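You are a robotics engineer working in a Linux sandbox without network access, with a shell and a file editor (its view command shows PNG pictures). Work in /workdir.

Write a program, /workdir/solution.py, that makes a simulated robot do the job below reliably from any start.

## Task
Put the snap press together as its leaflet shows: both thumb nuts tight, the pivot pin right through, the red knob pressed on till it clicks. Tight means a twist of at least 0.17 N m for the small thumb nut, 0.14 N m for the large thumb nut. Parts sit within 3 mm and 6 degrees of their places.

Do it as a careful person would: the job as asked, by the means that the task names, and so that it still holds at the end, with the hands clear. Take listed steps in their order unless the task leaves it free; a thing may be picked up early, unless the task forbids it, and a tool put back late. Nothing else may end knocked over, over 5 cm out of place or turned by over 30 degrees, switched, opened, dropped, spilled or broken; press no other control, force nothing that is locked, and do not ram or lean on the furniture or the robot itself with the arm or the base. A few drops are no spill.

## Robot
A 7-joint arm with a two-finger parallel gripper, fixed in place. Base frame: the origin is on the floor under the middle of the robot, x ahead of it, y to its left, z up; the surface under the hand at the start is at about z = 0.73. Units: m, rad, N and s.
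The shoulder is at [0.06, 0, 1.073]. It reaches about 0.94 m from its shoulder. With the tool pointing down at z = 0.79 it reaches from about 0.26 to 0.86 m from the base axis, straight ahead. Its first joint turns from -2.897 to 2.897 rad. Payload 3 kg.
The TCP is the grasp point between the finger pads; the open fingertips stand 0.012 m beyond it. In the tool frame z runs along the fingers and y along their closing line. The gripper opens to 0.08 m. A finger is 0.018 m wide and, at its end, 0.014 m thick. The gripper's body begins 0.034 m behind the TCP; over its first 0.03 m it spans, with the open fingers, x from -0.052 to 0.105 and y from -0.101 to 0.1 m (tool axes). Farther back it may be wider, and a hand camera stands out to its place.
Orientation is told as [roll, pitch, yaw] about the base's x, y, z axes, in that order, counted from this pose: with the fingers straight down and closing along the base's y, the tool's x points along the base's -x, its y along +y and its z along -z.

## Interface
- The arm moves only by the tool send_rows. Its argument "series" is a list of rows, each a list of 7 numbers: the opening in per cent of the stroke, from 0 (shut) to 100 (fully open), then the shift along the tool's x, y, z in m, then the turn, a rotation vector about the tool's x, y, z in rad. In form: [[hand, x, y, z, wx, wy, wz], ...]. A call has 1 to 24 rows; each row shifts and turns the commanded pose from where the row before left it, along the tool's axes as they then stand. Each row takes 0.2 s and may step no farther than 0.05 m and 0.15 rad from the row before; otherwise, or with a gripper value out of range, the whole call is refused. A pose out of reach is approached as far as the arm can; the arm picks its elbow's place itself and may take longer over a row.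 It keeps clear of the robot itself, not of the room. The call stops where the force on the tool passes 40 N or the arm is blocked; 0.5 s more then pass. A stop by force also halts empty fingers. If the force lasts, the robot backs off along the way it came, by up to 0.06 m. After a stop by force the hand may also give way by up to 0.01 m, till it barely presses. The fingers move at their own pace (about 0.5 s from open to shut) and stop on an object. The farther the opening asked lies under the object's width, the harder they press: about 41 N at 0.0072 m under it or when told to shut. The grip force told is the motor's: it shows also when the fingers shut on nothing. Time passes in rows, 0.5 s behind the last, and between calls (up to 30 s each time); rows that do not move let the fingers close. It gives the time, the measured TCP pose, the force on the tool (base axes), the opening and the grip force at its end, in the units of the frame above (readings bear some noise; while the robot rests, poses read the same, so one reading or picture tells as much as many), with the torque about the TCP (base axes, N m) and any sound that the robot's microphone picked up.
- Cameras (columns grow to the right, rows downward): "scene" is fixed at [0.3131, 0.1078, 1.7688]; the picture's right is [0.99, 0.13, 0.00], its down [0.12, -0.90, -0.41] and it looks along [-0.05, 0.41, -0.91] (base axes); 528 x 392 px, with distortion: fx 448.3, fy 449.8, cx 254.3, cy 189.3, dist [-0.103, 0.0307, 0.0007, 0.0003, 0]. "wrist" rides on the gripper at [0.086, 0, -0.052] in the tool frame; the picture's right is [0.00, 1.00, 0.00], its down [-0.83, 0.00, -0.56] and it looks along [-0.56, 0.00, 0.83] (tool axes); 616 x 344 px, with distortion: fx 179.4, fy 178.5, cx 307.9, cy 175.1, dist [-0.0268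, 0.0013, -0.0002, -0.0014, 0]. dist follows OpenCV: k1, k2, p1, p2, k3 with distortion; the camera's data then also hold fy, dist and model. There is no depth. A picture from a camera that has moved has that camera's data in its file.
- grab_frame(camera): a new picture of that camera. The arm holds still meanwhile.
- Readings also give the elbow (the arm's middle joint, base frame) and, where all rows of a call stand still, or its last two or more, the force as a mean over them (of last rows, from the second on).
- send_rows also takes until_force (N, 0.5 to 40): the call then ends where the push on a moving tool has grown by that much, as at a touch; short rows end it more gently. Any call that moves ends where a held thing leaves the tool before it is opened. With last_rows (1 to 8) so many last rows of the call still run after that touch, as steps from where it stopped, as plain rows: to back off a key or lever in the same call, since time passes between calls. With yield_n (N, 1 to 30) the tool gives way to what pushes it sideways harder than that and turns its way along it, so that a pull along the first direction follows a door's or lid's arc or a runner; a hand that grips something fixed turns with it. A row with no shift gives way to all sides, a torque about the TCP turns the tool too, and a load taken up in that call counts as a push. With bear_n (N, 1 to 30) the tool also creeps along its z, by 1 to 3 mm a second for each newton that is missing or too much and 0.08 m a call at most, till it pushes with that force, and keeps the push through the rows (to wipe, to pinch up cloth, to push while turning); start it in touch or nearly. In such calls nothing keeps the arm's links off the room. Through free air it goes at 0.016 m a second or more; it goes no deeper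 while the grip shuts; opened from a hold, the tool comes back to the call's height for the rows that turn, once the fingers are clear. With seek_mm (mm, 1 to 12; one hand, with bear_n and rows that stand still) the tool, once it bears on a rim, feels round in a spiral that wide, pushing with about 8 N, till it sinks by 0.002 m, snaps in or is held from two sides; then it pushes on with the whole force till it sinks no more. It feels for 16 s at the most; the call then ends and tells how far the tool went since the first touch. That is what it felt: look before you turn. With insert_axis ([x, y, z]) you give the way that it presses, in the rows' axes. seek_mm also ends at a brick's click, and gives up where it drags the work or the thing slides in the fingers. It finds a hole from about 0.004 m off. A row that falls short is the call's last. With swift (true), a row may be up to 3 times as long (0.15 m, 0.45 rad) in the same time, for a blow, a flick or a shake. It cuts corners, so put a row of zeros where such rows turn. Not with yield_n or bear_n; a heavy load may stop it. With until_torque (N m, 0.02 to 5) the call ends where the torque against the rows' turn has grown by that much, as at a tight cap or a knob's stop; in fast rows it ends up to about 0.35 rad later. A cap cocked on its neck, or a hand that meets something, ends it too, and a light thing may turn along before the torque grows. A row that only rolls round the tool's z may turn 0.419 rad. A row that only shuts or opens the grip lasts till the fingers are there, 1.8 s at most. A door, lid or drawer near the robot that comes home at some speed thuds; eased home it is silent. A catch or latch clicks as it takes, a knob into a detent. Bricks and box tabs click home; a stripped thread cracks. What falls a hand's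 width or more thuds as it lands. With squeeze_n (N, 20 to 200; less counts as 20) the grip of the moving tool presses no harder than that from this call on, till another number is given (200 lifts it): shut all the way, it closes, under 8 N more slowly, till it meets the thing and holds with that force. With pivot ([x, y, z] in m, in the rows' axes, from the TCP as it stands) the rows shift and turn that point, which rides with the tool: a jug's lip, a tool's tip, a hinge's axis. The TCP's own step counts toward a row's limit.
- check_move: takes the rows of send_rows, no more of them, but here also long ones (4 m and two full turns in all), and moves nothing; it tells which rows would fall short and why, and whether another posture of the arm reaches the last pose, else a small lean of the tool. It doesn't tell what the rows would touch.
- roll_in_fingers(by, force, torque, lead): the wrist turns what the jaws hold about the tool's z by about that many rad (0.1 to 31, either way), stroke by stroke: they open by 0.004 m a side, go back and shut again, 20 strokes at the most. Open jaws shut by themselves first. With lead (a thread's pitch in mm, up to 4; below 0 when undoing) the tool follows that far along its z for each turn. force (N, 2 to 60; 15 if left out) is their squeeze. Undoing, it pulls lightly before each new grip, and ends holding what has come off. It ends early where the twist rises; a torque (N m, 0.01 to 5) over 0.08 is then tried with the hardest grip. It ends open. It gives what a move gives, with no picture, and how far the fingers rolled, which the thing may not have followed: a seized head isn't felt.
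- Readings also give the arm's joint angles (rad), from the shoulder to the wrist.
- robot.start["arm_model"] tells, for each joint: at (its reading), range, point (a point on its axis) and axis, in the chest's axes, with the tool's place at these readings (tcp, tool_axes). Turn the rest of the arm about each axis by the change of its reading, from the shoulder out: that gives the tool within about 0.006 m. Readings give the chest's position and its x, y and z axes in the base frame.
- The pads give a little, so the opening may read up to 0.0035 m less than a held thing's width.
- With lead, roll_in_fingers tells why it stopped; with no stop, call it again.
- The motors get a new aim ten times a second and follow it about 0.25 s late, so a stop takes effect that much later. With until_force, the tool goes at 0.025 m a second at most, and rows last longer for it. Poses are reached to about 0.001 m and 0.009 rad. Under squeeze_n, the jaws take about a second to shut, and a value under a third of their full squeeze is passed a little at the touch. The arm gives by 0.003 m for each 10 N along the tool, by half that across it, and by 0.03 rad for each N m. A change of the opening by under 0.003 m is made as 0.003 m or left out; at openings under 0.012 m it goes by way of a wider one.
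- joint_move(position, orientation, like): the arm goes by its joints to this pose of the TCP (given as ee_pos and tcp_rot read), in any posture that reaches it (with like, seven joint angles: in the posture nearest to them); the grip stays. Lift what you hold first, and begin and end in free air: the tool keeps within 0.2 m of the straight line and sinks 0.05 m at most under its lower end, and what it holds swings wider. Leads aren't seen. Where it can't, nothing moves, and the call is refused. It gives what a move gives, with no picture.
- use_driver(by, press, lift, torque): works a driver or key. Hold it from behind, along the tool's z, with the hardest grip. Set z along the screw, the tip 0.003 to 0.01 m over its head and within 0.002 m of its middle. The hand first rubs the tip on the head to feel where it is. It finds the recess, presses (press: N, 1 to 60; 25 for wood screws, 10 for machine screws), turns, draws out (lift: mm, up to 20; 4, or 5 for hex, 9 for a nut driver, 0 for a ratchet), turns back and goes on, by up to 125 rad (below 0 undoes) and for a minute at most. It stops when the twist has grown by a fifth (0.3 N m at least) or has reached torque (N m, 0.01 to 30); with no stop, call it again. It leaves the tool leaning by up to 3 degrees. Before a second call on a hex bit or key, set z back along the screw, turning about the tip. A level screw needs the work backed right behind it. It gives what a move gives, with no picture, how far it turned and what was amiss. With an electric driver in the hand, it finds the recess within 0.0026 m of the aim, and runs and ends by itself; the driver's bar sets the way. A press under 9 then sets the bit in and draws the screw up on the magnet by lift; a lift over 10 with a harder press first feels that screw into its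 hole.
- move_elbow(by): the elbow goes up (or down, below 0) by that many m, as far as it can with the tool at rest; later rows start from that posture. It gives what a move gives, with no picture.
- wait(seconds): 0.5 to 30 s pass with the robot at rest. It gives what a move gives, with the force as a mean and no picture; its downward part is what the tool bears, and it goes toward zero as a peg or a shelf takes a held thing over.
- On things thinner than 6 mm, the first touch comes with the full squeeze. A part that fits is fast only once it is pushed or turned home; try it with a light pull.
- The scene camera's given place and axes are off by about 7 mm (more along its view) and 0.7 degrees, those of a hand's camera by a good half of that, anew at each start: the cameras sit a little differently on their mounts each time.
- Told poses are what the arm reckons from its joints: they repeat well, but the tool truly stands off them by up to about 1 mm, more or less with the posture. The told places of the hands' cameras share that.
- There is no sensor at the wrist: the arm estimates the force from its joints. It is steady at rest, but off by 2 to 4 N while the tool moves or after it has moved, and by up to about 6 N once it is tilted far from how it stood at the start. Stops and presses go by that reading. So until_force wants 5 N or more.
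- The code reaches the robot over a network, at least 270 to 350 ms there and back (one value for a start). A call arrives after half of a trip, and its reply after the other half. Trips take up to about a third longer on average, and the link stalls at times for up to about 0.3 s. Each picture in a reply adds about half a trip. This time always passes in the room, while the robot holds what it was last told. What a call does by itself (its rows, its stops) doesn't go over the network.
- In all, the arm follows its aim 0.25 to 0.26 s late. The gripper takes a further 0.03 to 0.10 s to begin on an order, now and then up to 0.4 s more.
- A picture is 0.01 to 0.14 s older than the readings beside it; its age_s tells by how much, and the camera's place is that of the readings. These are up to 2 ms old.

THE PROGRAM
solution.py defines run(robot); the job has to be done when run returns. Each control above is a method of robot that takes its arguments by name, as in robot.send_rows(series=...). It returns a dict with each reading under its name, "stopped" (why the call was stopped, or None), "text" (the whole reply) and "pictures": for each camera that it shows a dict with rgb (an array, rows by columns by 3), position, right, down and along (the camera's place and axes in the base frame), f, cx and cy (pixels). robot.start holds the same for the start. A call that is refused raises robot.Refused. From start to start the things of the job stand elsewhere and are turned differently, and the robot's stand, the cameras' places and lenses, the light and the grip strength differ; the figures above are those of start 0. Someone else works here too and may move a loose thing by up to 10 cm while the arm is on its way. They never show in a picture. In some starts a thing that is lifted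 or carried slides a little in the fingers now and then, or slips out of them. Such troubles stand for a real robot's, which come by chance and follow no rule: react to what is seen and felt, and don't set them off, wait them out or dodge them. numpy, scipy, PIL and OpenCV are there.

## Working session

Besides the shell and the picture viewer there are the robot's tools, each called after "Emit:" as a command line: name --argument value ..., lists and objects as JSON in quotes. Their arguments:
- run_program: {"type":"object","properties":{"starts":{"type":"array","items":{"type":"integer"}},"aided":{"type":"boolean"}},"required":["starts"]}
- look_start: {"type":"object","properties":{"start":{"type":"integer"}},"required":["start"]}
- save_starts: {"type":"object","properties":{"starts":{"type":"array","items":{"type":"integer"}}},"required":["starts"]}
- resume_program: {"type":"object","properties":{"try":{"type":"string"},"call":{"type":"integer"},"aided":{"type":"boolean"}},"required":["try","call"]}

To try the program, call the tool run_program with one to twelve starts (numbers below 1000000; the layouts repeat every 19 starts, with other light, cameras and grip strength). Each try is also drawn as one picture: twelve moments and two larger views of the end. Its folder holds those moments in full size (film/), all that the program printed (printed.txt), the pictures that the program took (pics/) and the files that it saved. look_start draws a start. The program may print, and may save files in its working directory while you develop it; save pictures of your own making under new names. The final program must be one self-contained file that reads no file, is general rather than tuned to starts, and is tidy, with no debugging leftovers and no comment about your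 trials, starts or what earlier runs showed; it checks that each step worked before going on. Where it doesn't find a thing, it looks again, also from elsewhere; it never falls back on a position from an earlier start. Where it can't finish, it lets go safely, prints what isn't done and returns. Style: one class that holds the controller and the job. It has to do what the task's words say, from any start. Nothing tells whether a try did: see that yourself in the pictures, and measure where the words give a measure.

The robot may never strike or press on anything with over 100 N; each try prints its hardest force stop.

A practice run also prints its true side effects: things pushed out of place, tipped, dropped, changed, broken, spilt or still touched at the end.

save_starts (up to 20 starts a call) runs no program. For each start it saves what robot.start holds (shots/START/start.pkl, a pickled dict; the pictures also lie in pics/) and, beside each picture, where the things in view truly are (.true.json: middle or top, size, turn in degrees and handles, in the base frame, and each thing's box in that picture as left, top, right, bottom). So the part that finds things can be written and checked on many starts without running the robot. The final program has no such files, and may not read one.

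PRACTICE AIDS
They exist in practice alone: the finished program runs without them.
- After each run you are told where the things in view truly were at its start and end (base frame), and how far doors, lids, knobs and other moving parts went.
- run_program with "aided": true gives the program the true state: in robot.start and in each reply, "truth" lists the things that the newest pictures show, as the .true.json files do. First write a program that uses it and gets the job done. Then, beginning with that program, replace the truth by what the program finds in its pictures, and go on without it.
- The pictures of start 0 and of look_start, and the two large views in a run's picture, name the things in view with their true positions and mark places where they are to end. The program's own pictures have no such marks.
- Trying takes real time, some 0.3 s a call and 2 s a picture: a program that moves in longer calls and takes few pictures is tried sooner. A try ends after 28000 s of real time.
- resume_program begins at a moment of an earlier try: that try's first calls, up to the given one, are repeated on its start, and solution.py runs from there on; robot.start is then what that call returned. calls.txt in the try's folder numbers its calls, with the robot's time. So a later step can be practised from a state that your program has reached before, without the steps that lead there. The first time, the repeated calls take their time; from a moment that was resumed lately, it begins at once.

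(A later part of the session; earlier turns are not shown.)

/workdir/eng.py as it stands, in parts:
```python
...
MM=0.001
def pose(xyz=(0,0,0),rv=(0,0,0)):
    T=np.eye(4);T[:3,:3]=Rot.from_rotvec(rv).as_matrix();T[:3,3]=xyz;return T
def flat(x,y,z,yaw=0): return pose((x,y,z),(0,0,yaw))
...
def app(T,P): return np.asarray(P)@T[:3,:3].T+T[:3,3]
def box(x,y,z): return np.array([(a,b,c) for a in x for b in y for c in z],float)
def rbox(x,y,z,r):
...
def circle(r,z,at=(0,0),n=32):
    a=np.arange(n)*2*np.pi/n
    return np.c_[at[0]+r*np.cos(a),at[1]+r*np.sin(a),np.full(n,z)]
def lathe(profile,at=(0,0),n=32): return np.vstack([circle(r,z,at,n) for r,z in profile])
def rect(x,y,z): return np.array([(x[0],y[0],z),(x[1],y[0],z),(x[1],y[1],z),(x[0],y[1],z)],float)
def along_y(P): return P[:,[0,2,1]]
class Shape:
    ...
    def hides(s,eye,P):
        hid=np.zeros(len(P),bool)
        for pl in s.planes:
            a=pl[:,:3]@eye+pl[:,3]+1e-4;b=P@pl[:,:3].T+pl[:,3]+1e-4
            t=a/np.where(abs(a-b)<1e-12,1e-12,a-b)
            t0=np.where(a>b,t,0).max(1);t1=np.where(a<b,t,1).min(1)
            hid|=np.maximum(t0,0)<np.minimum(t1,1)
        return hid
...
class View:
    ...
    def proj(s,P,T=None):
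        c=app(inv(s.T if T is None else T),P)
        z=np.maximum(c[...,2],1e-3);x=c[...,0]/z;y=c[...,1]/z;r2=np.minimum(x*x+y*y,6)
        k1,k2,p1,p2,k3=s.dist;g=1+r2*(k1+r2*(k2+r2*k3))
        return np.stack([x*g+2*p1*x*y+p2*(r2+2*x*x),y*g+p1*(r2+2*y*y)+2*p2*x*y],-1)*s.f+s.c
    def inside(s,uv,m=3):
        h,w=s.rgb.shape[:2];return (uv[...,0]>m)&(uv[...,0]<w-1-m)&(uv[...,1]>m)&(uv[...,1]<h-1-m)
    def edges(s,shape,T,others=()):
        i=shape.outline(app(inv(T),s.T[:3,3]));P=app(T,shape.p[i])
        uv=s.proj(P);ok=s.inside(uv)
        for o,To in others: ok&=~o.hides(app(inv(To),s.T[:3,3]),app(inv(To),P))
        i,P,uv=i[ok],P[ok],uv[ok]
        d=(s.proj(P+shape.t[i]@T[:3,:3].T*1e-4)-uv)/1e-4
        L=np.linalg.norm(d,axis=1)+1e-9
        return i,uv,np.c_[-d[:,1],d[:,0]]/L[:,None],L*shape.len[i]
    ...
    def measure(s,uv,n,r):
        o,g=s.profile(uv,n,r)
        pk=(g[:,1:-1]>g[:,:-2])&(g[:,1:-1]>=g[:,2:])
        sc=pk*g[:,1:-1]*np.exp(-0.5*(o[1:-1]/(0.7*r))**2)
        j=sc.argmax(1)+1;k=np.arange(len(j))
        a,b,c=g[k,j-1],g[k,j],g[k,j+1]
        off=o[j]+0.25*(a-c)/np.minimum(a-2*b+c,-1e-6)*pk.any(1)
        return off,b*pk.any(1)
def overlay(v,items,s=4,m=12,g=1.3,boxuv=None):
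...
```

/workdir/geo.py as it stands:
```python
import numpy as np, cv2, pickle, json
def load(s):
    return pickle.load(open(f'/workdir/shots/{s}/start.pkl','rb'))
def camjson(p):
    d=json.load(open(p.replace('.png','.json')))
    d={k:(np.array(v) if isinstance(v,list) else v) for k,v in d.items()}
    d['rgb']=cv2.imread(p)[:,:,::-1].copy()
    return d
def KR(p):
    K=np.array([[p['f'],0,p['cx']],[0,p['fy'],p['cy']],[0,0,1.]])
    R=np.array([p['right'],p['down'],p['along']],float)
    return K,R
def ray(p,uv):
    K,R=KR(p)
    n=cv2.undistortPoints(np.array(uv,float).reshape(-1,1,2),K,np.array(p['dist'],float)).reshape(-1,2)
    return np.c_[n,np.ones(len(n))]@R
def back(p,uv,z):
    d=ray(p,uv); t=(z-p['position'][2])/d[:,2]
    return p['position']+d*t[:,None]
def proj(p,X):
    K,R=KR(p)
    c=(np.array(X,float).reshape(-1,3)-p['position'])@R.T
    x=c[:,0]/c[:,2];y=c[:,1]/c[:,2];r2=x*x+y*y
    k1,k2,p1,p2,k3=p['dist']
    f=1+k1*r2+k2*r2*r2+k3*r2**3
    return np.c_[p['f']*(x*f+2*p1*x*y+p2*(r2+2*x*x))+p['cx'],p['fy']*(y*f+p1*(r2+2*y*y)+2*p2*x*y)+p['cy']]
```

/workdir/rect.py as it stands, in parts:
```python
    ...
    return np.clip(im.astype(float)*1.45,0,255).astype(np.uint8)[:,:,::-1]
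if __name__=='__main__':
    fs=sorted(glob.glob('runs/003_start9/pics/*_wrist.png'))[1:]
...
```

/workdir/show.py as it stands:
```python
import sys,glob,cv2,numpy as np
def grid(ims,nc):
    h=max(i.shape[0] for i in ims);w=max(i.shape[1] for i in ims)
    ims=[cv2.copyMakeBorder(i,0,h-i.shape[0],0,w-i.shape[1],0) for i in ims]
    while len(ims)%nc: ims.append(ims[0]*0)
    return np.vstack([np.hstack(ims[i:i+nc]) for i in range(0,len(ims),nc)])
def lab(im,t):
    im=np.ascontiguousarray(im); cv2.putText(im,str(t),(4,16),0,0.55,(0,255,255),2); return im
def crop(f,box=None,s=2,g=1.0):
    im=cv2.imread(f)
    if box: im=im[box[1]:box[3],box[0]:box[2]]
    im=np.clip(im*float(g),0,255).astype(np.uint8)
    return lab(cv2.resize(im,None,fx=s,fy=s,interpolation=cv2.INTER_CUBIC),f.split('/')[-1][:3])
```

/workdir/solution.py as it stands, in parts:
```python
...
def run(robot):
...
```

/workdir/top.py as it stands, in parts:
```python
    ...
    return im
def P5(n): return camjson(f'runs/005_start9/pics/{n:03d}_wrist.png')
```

View /workdir/v/a.png

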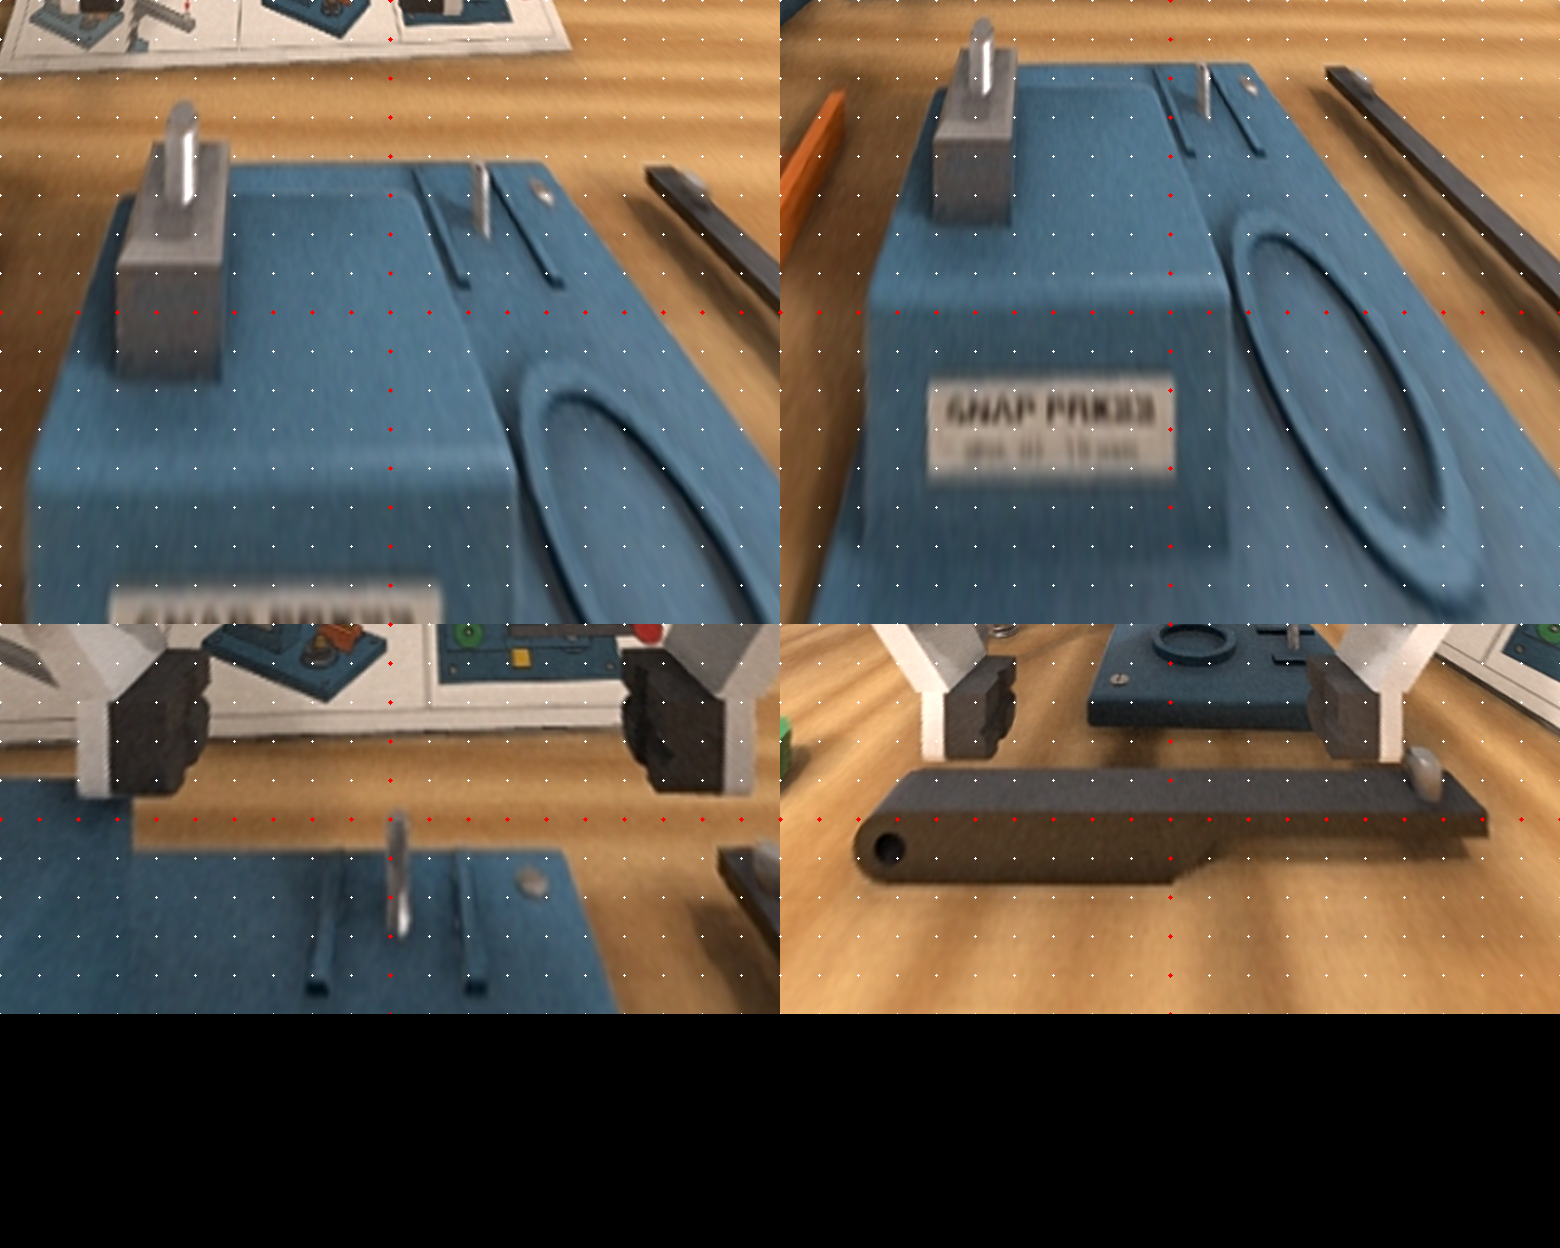

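```bash
cd /workdir; cat > dims.py <<'E'
from eng import *
from geo import camjson
from show import grid,lab
from scipy.spatial import cKDTree
import glob,pickle
def V(run,n): 
    v=View(camjson(f'runs/{run}/pics/{n:03d}_wrist.png'));v.name=f'{run[:3]}/{n}';return v
def dshape(build,par,keys):
    s0=build(par);D=[]
    for k in keys:
        q=dict(par);q[k]+=0.02;s1=build(q)
        def feat(s):
            tt=s.t[:,[0,1,2,0,0,1]]*s.t[:,[0,1,2,1,2,2]];return np.c_[s.p*1000,tt*10]
        j=cKDTree(feat(s1)).query(feat(s0))[1]
        d=s1.p[j]-s0.p;d-=s1.t[j]*(d*s1.t[j]).sum(1,keepdims=True);d/=0.02
        d[np.linalg.norm(d,axis=1)>0.004]=0
        D.append(d)
    return s0,np.array(D).reshape(len(keys),len(s0.p),3)
def fitdims(build,par,keys,T,views,cam,dof=(0,1,5),camfree=False,rs=(4,3,3,2,2,1.5,1.5),others=lambda v:(),pv=0.15):
    par=dict(par);nk=len(keys);nv=len(views);dv=np.zeros((nv,3))
    for r in rs:
        sh,D=dshape(build,par,keys);J=[];E=[];W=[]
        for vi,v in enumerate(views):
            v.T=pose(dv[vi]*MM)@v.told@cam
            i,uv,n,L=v.edges(sh,T,others(v))
            if not len(i):continue
            off,g=v.measure(uv,n,r)
            f=lambda P,Tv=None:((v.proj(P,Tv)-uv)*n).sum(1)
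            cols=[f(app(T,sh.p[i]+0.01*D[k,i]))/0.01 for k in range(nk)]
            P=app(T,sh.p[i])
            for k in dof:
                e=np.zeros(6);e[k]=1e-5;cols.append(f(app(T@pose(e[:3],e[3:]),sh.p[i]))/0.01)
            for k in range(6):
                e=np.zeros(6);e[k]=1e-5;cols.append(camfree*f(P,v.T@pose(e[:3],e[3:]))/0.01)
            Z=np.zeros((len(i),3*nv))
            for k in range(3): Z[:,3*vi+k]=f(P,pose(np.eye(3)[k]*1e-5)@v.T)/0.01
            J.append(np.c_[np.array(cols).T,Z]);E.append(off);W.append(np.minimum(g/25,1)*np.minimum(L,3)/3)
        J,E,W=np.vstack(J),np.concatenate(E),np.concatenate(W);x=np.zeros(J.shape[1])
        pr=np.r_[np.full(J.shape[1]-3*nv,0.3),np.full(3*nv,1/pv**2)];x0=np.r_[np.zeros(J.shape[1]-3*nv),-dv.ravel()]
        for _ in range(6):
            w=W/(1+((E-J@x)/(r/4))**2);x=np.linalg.solve(J.T@(J*w[:,None])+np.diag(pr),J.T@(w*E)+pr*x0)
        for k,d in zip(keys,x): par[k]+=d
        e=np.zeros(6);e[list(dof)]=x[nk:nk+len(dof)]*MM;T=T@pose(e[:3],e[3:])
        e=x[nk+len(dof):nk+len(dof)+6]*MM;cam=cam@pose(e[:3],e[3:]);dv+=x[-3*nv:].reshape(-1,3)
    res=E-J@x
    print('med res',np.median(abs(res[W>0.5])).round(3),'n',len(res),'pose',T[:3,3].round(4),np.degrees(Rot.from_matrix(T[:3,:3]).as_rotvec()).round(2))
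    print({k:round(float(par[k]),2) for k in keys})
    if camfree: print('cam',(cam[:3,3]*1000).round(2),np.degrees(Rot.from_matrix(cam[:3,:3]).as_rotvec()).round(3))
    print('dv',dv.round(2).tolist())
    for vi,v in enumerate(views): v.T=pose(dv[vi]*MM)@v.told@cam
    return par,T,cam
UP=(0,0,1)
def base(p):
    g=type('G',(),p)
    sq=lambda h,z:rect((g.sx-h,g.sx+h),(-h,h),z)
    return Shape([rbox((g.x0,g.x1),(g.y0,g.y1),(-2,g.t),g.rr),rbox((g.c0,g.c1),(-g.cw,g.cw),(5,g.ch),g.rc),
      np.vstack([sq(g.sw,70),sq(g.sw,g.sh-g.sc),sq(g.sw-g.sc,g.sh)]),lathe([(g.br,95),(g.br,g.bh-2),(g.br-2,g.bh)],(g.sx,0)),
      lathe([(g.ro,10),(g.ro,g.rh)]),lathe([(g.ar,10),(g.ar,g.ah-2),(g.ar-2,g.ah)],(0,g.ay)),
      box((g.l0,g.l1),(g.m0,g.m1),(10,g.lh)),box((-g.l0,-g.l1),(g.m0,g.m1),(10,g.lh))],
      [(circle(g.ri,g.rh),UP),(along_y(rect((g.a0,g.a1),(g.b0,g.b1),-g.cw)),(0,-1,0))]+[(circle(g.wr,g.wz,(x,y),16),UP) for x in(g.w0,g.w1) for y in (g.v0,g.v1)])
bp=dict(x0=-146,x1=49,y0=-50,y1=75,t=14,rr=1.5,c0=-138,c1=-46,cw=20,ch=79,rc=2.5,sx=-112,sw=12,sh=104,sc=1.5,br=4,bh=128,ro=24,rh=19,ri=19,ar=3,ah=44,ay=53,l0=16,l1=20,m0=38,m1=72,lh=17,a0=-122,a1=-60,b0=28,b1=54,wr=4.5,wz=14.5,w0=-134,w1=37,v0=-38,v1=63)
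if __name__=='__main__':
    views=[V('005_start9',n) for n in (5,9,14,19,24,28,94)]+[View(camjson(f)) for f in sorted(glob.glob('runs/004_start9/pics/*_wrist.png'))[5:]]
    T=flat(0.677,-0.014,0.73,-np.pi/2)
    par,T,cam=fitdims(base,bp,[],T,views,np.eye(4),camfree=True,rs=(7,6,5,4,3))
    par,T,cam=fitdims(base,bp,[k for k in bp if k not in('t',)],T,views,cam,camfree=True,rs=(6,5,4,4,3,3,2,2,1.5,1.5))
    pickle.dump((par,T,cam),open('b.pkl','wb'))
    sh=base(par)
    cv2.imwrite('v/a.png',grid([overlay(v,[(sh,T)],800) for v in (views[0],views[2],views[3],views[5])],2))
E
time python3 dims.py
```

```text
med res 0.771 n 9849 pose [ 0.6755 -0.0139  0.73  ] [ -0.    -0.   -90.33]
{}
cam [ 1.4  -2.21 -0.04] [-0.071 -0.388  0.444]
dv [[-0.25, 0.42, 0.17], [-0.25, 0.15, 0.05], [-0.16, -0.38, -0.05], [0.19, -0.08, -0.03], [0.08, 0.31, -0.16], [0.08, -0.44, -0.08], [0.15, 0.13, 0.53], [-0.13, 0.14, -0.14], [0.11, -0.14, -0.07], [0.1, 0.08, -0.04], [0.1, -0.04, -0.08], [-0.01, -0.15, -0.1]]
med res 0.193 n 9103 pose [ 0.674  -0.0152  0.73  ] [ -0.    -0.   -90.05]
{'x0': -150.48, 'x1': 49.73, 'y0': -49.91, 'y1': 80.18, 'rr': 3.17, 'c0': -140.68, 'c1': -47.47, 'cw': 20.11, 'ch': 79.95, 'rc': 3.24, 'sx': -115.57, 'sw': 11.05, 'sh': 107.61, 'sc': 2.85, 'br': 3.89, 'bh': 125.4, 'ro': 23.61, 'rh': 18.52, 'ri': 19.03, 'ar': 1.94, 'ah': 43.41, 'ay': 56.37, 'l0': 16.03, 'l1': 16.26, 'm0': 39.88, 'm1': 78.28, 'lh': 17.01, 'a0': -124.14, 'a1': -63.62, 'b0': 38.06, 'b1': 50.72, 'wr': 2.13, 'wz': 13.84, 'w0': -132.62, 'w1': 38.64, 'v0': -38.65, 'v1': 64.88}
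cam [ 0.38 -2.7  -3.24] [-0.196 -0.031  0.21 ]
dv [[0.1, -0.13, -0.06], [-0.01, 0.05, -0.0], [-0.03, 0.08, 0.11], [-0.01, -0.02, -0.0], [-0.01, -0.08, -0.06], [-0.11, -0.05, -0.02], [-0.07, -0.01, 0.13], [0.03, 0.06, 0.03], [-0.05, -0.01, -0.05], [0.01, -0.0, -0.01], [0.06, -0.06, -0.0], [0.09, 0.16, -0.06]]
real	1m2.428s
user	1m28.068s
sys	0m0.559s
```

View /workdir/v/a.png

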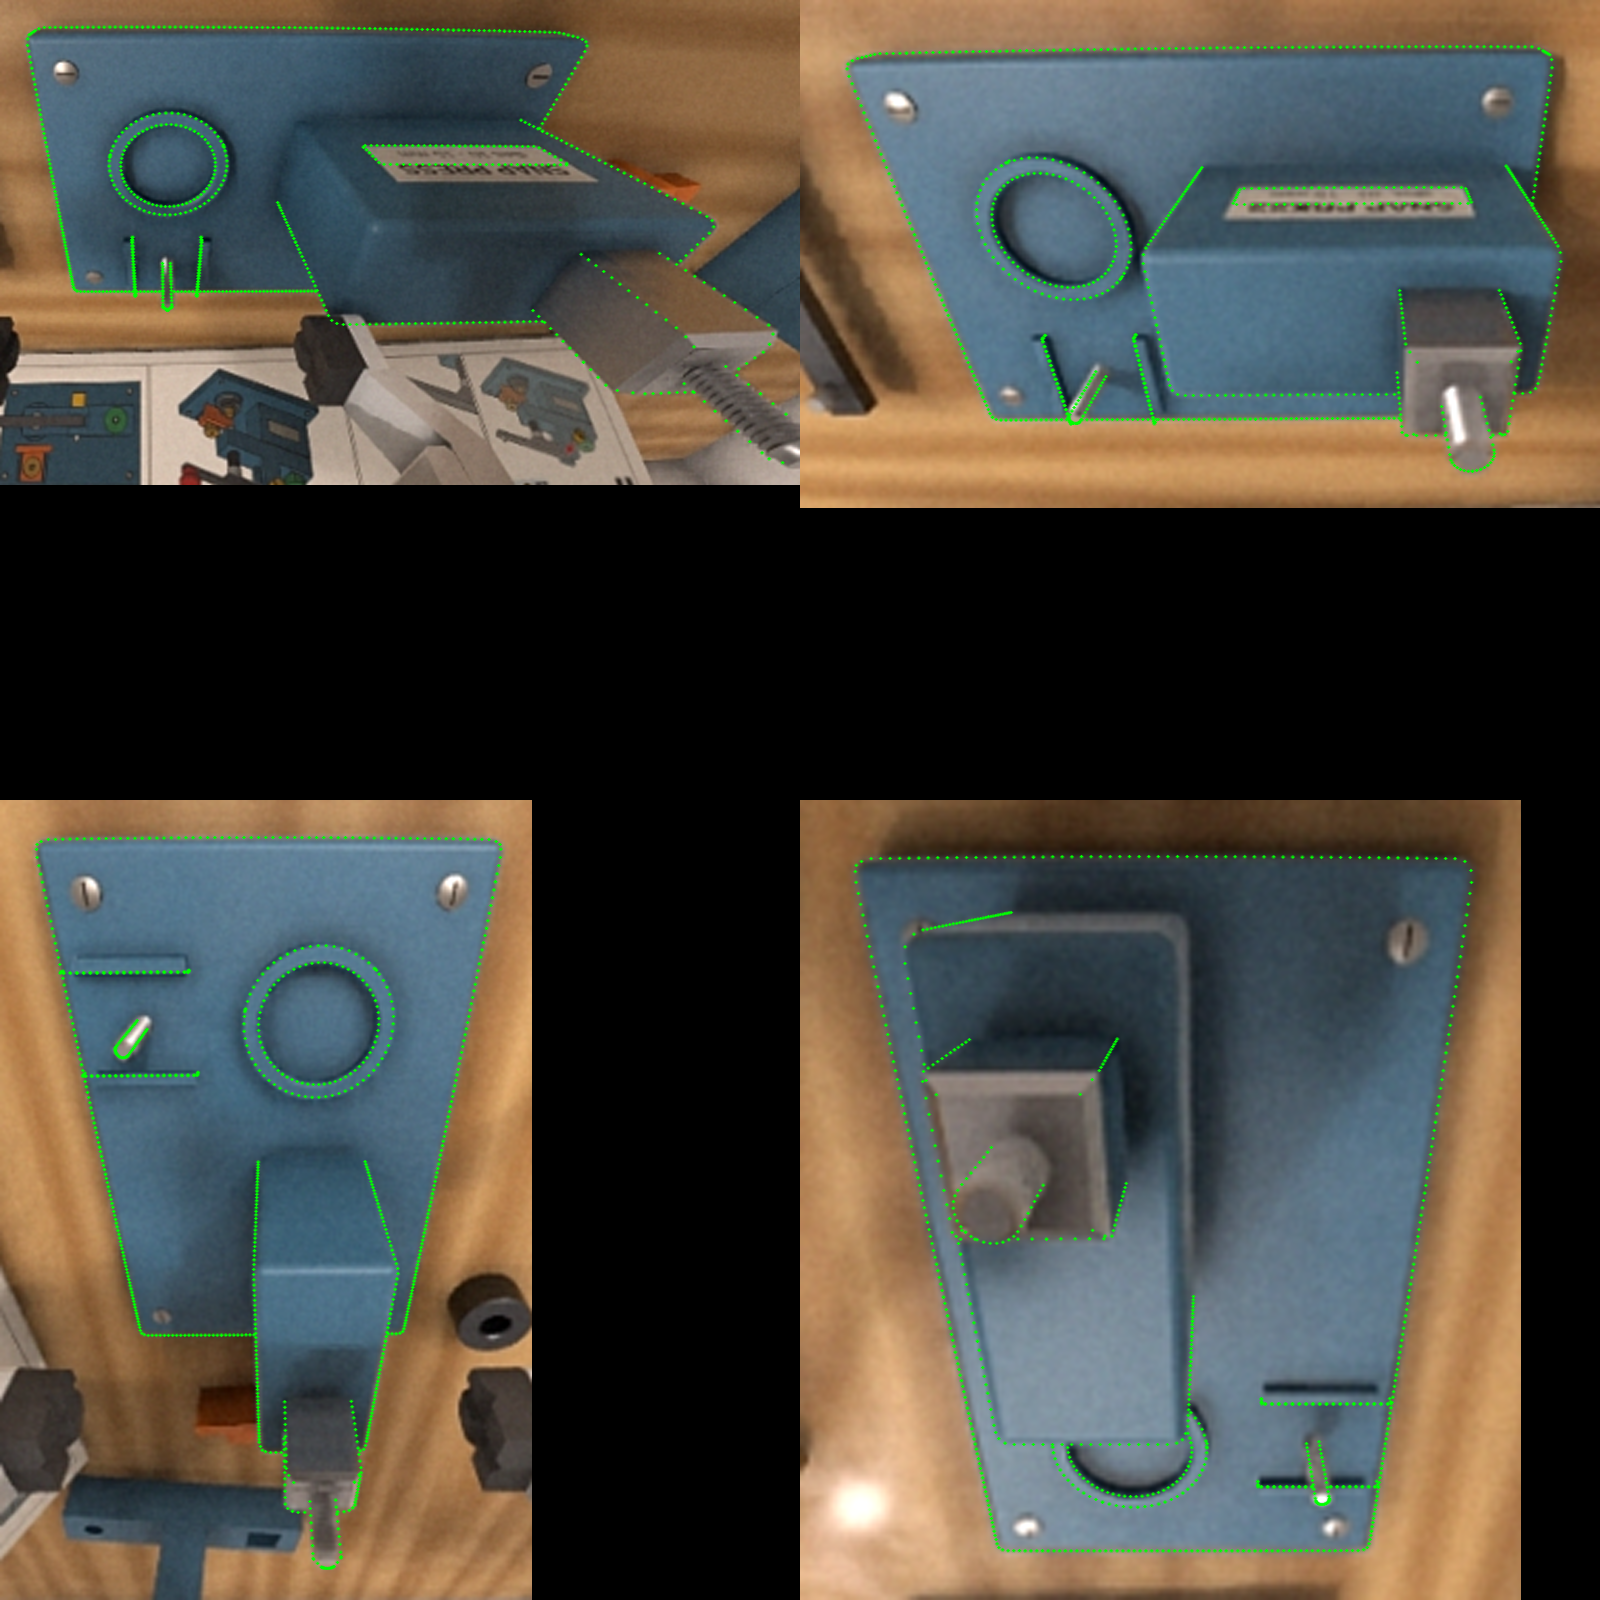

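```bash
cd /workdir; export OMP_NUM_THREADS=1 OPENBLAS_NUM_THREADS=1; cat > d2.py <<'E'
from dims import *
par,T,cam=pickle.load(open('b.pkl','rb'))
views=[V('005_start9',n) for n in (5,9,14,19,24,28,94)]+[View(camjson(f)) for f in sorted(glob.glob('runs/004_start9/pics/*_wrist.png'))[5:]]
par.update(b0=38,b1=62,a0=-124,a1=-64,wr=4.5,wz=14.5,w0=-138,w1=38,v0=-38,v1=68,l0=16,l1=20,m0=39,m1=75,ar=3,ay=56,sh=107,sc=1.5,rr=2)
par,T,cam=fitdims(base,par,[k for k in bp if k not in('t','wz','ar')],T,views,cam,camfree=True,rs=(2,2,1.5,1.5,1.5))
pickle.dump((par,T,cam),open('b2.pkl','wb'))
sh=base(par)
cv2.imwrite('v/a.png',grid([overlay(v,[(sh,T)],800) for v in (views[1],views[2],views[3],views[4])],2))
E
time python3 d2.py
cat > d3.py <<'E'
from dims import *
import sys
par,Tb,cam=pickle.load(open('b2.pkl','rb'))
allv=[V('005_start9',int(f[-13:-10])) for f in sorted(glob.glob('runs/005_start9/pics/*_wrist.png'))[1:]]
for v in allv: v.T=v.told@cam
B=base(par)
G=lambda p:type('G',(),p)
def holder(p):
    g=G(p);return Shape([lathe([(g.r,0),(g.r,g.h)])],[(circle(g.ri,g.h),UP)])
def die(p):
    g=G(p);return Shape([lathe([(g.r,0),(g.r,g.h-g.c),(g.r-g.c,g.h)])],step=1)
def ram(p):
    g=G(p);return Shape([lathe([(g.r,0),(g.r,g.h0+1)]),lathe([(g.R,g.h0),(g.R,g.h)])])
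def knob(p):
    g=G(p);return Shape([lathe([(g.r,0),(g.r,g.h0+1)]),lathe([(g.R-g.c0,g.h0),(g.R,g.h0+g.c0),(g.R,g.h-g.c),(g.R-g.c*.3,g.h-g.c*.3),(g.R-g.c,g.h)])])
def guide(p):
    g=G(p);return Shape([box((-g.w,g.w),(g.y0,g.y1),(0,g.h)),box((-g.f,g.f),(g.y1-1,g.y2),(0,g.t))],[(circle(g.ri,g.t,n=16),UP)])
def head(p):
    g=G(p);return Shape([box((g.x0,g.x1),(-g.w,g.w),(0,g.t)),box((g.f0,g.f1),(g.gap,g.w),(1,g.h)),box((g.f0,g.f1),(-g.gap,-g.w),(1,g.h))],
     [(circle(g.ri,g.t),UP),(rect((g.sx-g.s,g.sx+g.s),(-g.s,g.s),g.t),UP)]+[(along_y(circle(g.pr,s*g.w,(g.px,g.pz),16)),(0,s,0)) for s in(1,-1)])
def lever(p):
    g=G(p);side=np.vstack([circle(g.h/2,0,(0,g.h/2)),[(g.a,0,0),(g.b,g.u,0),(g.b,g.h,0)]])
    return Shape([along_y(np.vstack([side+[0,0,-g.w],side+[0,0,g.w]])),box((g.b-5,g.L),(-g.w,g.w),(g.u,g.h)),lathe([(g.r,g.h-1),(g.r,g.H-2),(g.r-2,g.H)],(g.kx,0))],
     [(along_y(circle(g.pr,s*g.w,(0,g.h/2),16)),(0,s,0)) for s in(1,-1)])
def pin(p):
    g=G(p);return Shape([along_y(lathe([(g.R,-g.hl),(g.R,0)])),along_y(lathe([(g.r,-1),(g.r,g.L-3),(g.r-2,g.L)]))])
rad=np.radians
jobs=dict(
holder=(holder,dict(r=18,h=19,ri=7.8),flat(.584,.124,.73),(0,1)),
die=(die,dict(r=7,h=22,c=1),flat(.447,-.081,.73),(0,1)),
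snut=(holder,dict(r=12.3,h=18,ri=3),flat(.502,.053,.73),(0,1)),
lnut=(holder,dict(r=16.8,h=18,ri=4),flat(.51,-.104,.73),(0,1)),
spring=(holder,dict(r=9.7,h=26,ri=7.5),flat(.546,.029,.73),(0,1)),
ram=(ram,dict(r=6,R=11,h0=72,h=84),flat(.558,-.031,.73),(0,1)),
knob=(knob,dict(r=12,R=17,h0=12,h=26,c=3,c0=1.5),flat(.378,-.101,.73),(0,1)),
guide=(guide,dict(w=26,y0=-27,y1=-19,h=26,f=15,y2=15,t=12,ri=3.7),flat(.704,.213,.73,rad(6))@flat(0,.006,0),(0,1,5)),
head=(head,dict(x0=-140,x1=18,w=18,t=30,f0=-75,f1=-45,gap=8,h=88,ri=6.8,sx=-115,s=12,pr=4.7,px=-60,pz=74),flat(.75,.322,.73,rad(-8))@flat(.061,0,0),(0,1,5)),
lever=(lever,dict(h=20,a=76,b=90,u=12,w=7,L=160,r=4,H=30,kx=150,pr=4.5),flat(.661,-.116,.73,rad(2))@flat(-.075,0,0),(0,1,5)),
pin=(pin,dict(R=10,hl=18,r=4,L=44),flat(.603,-.284,.76,rad(-129))@flat(0,-.013,0),(0,1,2,5)))
FING=Shape([box((-10,10),(38,56),(-40,13)),box((-10,10),(-38,-56),(-40,13)),box((-32,32),(-101,101),(-100,-34))])
TC=np.eye(4);TC[:3,:3]=np.array([[0,1,0],[-.8272,0,-.5618],[-.5618,0,.8272]]).T;TC[:3,3]=[.086,0,-.052]
out=[]
for n in sys.argv[1:]:
    b,p,T,dof=jobs[n];print('==',n)
    c=app(T,b(p).p.mean(0))
    vs=sorted([v for v in allv if v.inside(v.proj(c),15) and app(inv(v.T),c)[2]>0.03 and not B.hides(app(inv(Tb),v.T[:3,3]),app(inv(Tb),c[None]))[0]],key=lambda v:np.linalg.norm(v.T[:3,3]-c))[:6]
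    oth=lambda v:[(B,Tb),(FING,v.T@inv(TC))]
    p,T,_=fitdims(b,p,list(p),T,vs,cam,dof,rs=(4,3,3,2,2,1.5,1.5),others=oth)
    out+=[lab(overlay(v,[(b(p),T)],520 if n in('head','lever','guide','pin') else 260,5),v.name) for v in vs[:3]]
cv2.imwrite('v/b.png',grid(out,3 if n in('head','lever','guide','pin') else 6))
E
python3 d3.py holder die snut lnut spring ram knob | grep -v dv; cp v/b.png v/c.png;  python3 d3.py guide head lever pin| grep -v dv
```

```text
med res 0.181 n 9809 pose [ 0.6741 -0.0152  0.73  ] [ -0.    -0.   -90.05]
{'x0': -150.49, 'x1': 49.68, 'y0': -49.91, 'y1': 80.14, 'rr': 3.22, 'c0': -140.71, 'c1': -47.49, 'cw': 20.12, 'ch': 79.85, 'rc': 3.24, 'sx': -115.6, 'sw': 11.05, 'sh': 107.53, 'sc': 2.87, 'br': 3.91, 'bh': 125.26, 'ro': 23.58, 'rh': 18.34, 'ri': 19.02, 'ah': 41.15, 'ay': 56.06, 'l0': 16.05, 'l1': 19.79, 'm0': 38.1, 'm1': 75.22, 'lh': 16.74, 'a0': -124.16, 'a1': -63.62, 'b0': 38.02, 'b1': 60.54, 'wr': 3.99, 'w0': -135.33, 'w1': 36.91, 'v0': -37.01, 'v1': 67.08}
cam [ 0.36 -2.77 -3.16] [-0.203 -0.03   0.215]
dv [[0.11, -0.13, -0.04], [-0.01, 0.03, -0.01], [-0.05, 0.08, 0.11], [-0.02, -0.02, 0.01], [-0.01, -0.08, -0.06], [-0.11, -0.05, -0.03], [-0.07, -0.0, 0.13], [0.04, 0.06, 0.03], [-0.04, 0.0, -0.05], [0.0, -0.01, -0.01], [0.06, -0.04, -0.0], [0.09, 0.17, -0.07]]
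== holder
med res 0.288 n 737 pose [0.5837 0.1243 0.73  ] [0. 0. 0.]
{'r': 17.93, 'h': 17.81, 'ri': 7.28}
== die
med res 0.247 n 456 pose [ 0.4464 -0.0805  0.73  ] [0. 0. 0.]
{'r': 6.85, 'h': 22.9, 'c': 2.21}
== snut
med res 0.322 n 532 pose [0.5014 0.0537 0.73  ] [0. 0. 0.]
{'r': 12.33, 'h': 17.66, 'ri': 3.22}
== lnut
med res 0.212 n 862 pose [ 0.5092 -0.1033  0.73  ] [0. 0. 0.]
{'r': 16.72, 'h': 17.93, 'ri': 4.04}
== spring
med res 0.338 n 526 pose [0.5449 0.0295 0.73  ] [0. 0. 0.]
{'r': 8.36, 'h': 25.92, 'ri': 8.34}
== ram
med res 0.116 n 568 pose [ 0.5569 -0.0308  0.73  ] [0. 0. 0.]
{'r': 5.95, 'R': 10.73, 'h0': 71.05, 'h': 83.54}
== knob
med res 0.224 n 461 pose [ 0.3775 -0.1011  0.73  ] [0. 0. 0.]
{'r': 12.71, 'R': 16.83, 'h0': 14.62, 'h': 25.04, 'c': 3.43, 'c0': 0.08}
== guide
med res 0.122 n 1256 pose [0.7027 0.2181 0.73  ] [0.   0.   5.76]
{'w': 25.77, 'y0': -25.69, 'y1': -18.27, 'h': 25.5, 'f': 14.85, 'y2': 15.92, 't': 11.78, 'ri': 3.48}
== head
med res 0.126 n 3064 pose [0.8101 0.3138 0.73  ] [ 0.    0.   -8.19]
{'x0': -140.12, 'x1': 19.85, 'w': 17.94, 't': 27.72, 'f0': -75.93, 'f1': -47.22, 'gap': 7.62, 'h': 88.05, 'ri': 6.23, 'sx': -115.04, 's': 11.15, 'pr': 4.3, 'px': -59.96, 'pz': 76.32}
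== lever
med res 0.106 n 1640 pose [ 0.5857 -0.118   0.73  ] [0.   0.   1.68]
{'h': 19.87, 'a': 75.0, 'b': 88.11, 'u': 13.0, 'w': 7.07, 'L': 159.71, 'r': 4.1, 'H': 30.46, 'kx': 147.73, 'pr': 4.24}
== pin
med res 0.19 n 723 pose [ 0.5924 -0.2761  0.7595] [  -0.     -0.   -129.47]
{'R': 10.04, 'hl': 17.29, 'r': 3.75, 'L': 43.96}
real	0m28.636s
user	0m25.255s
sys	0m0.447s
```

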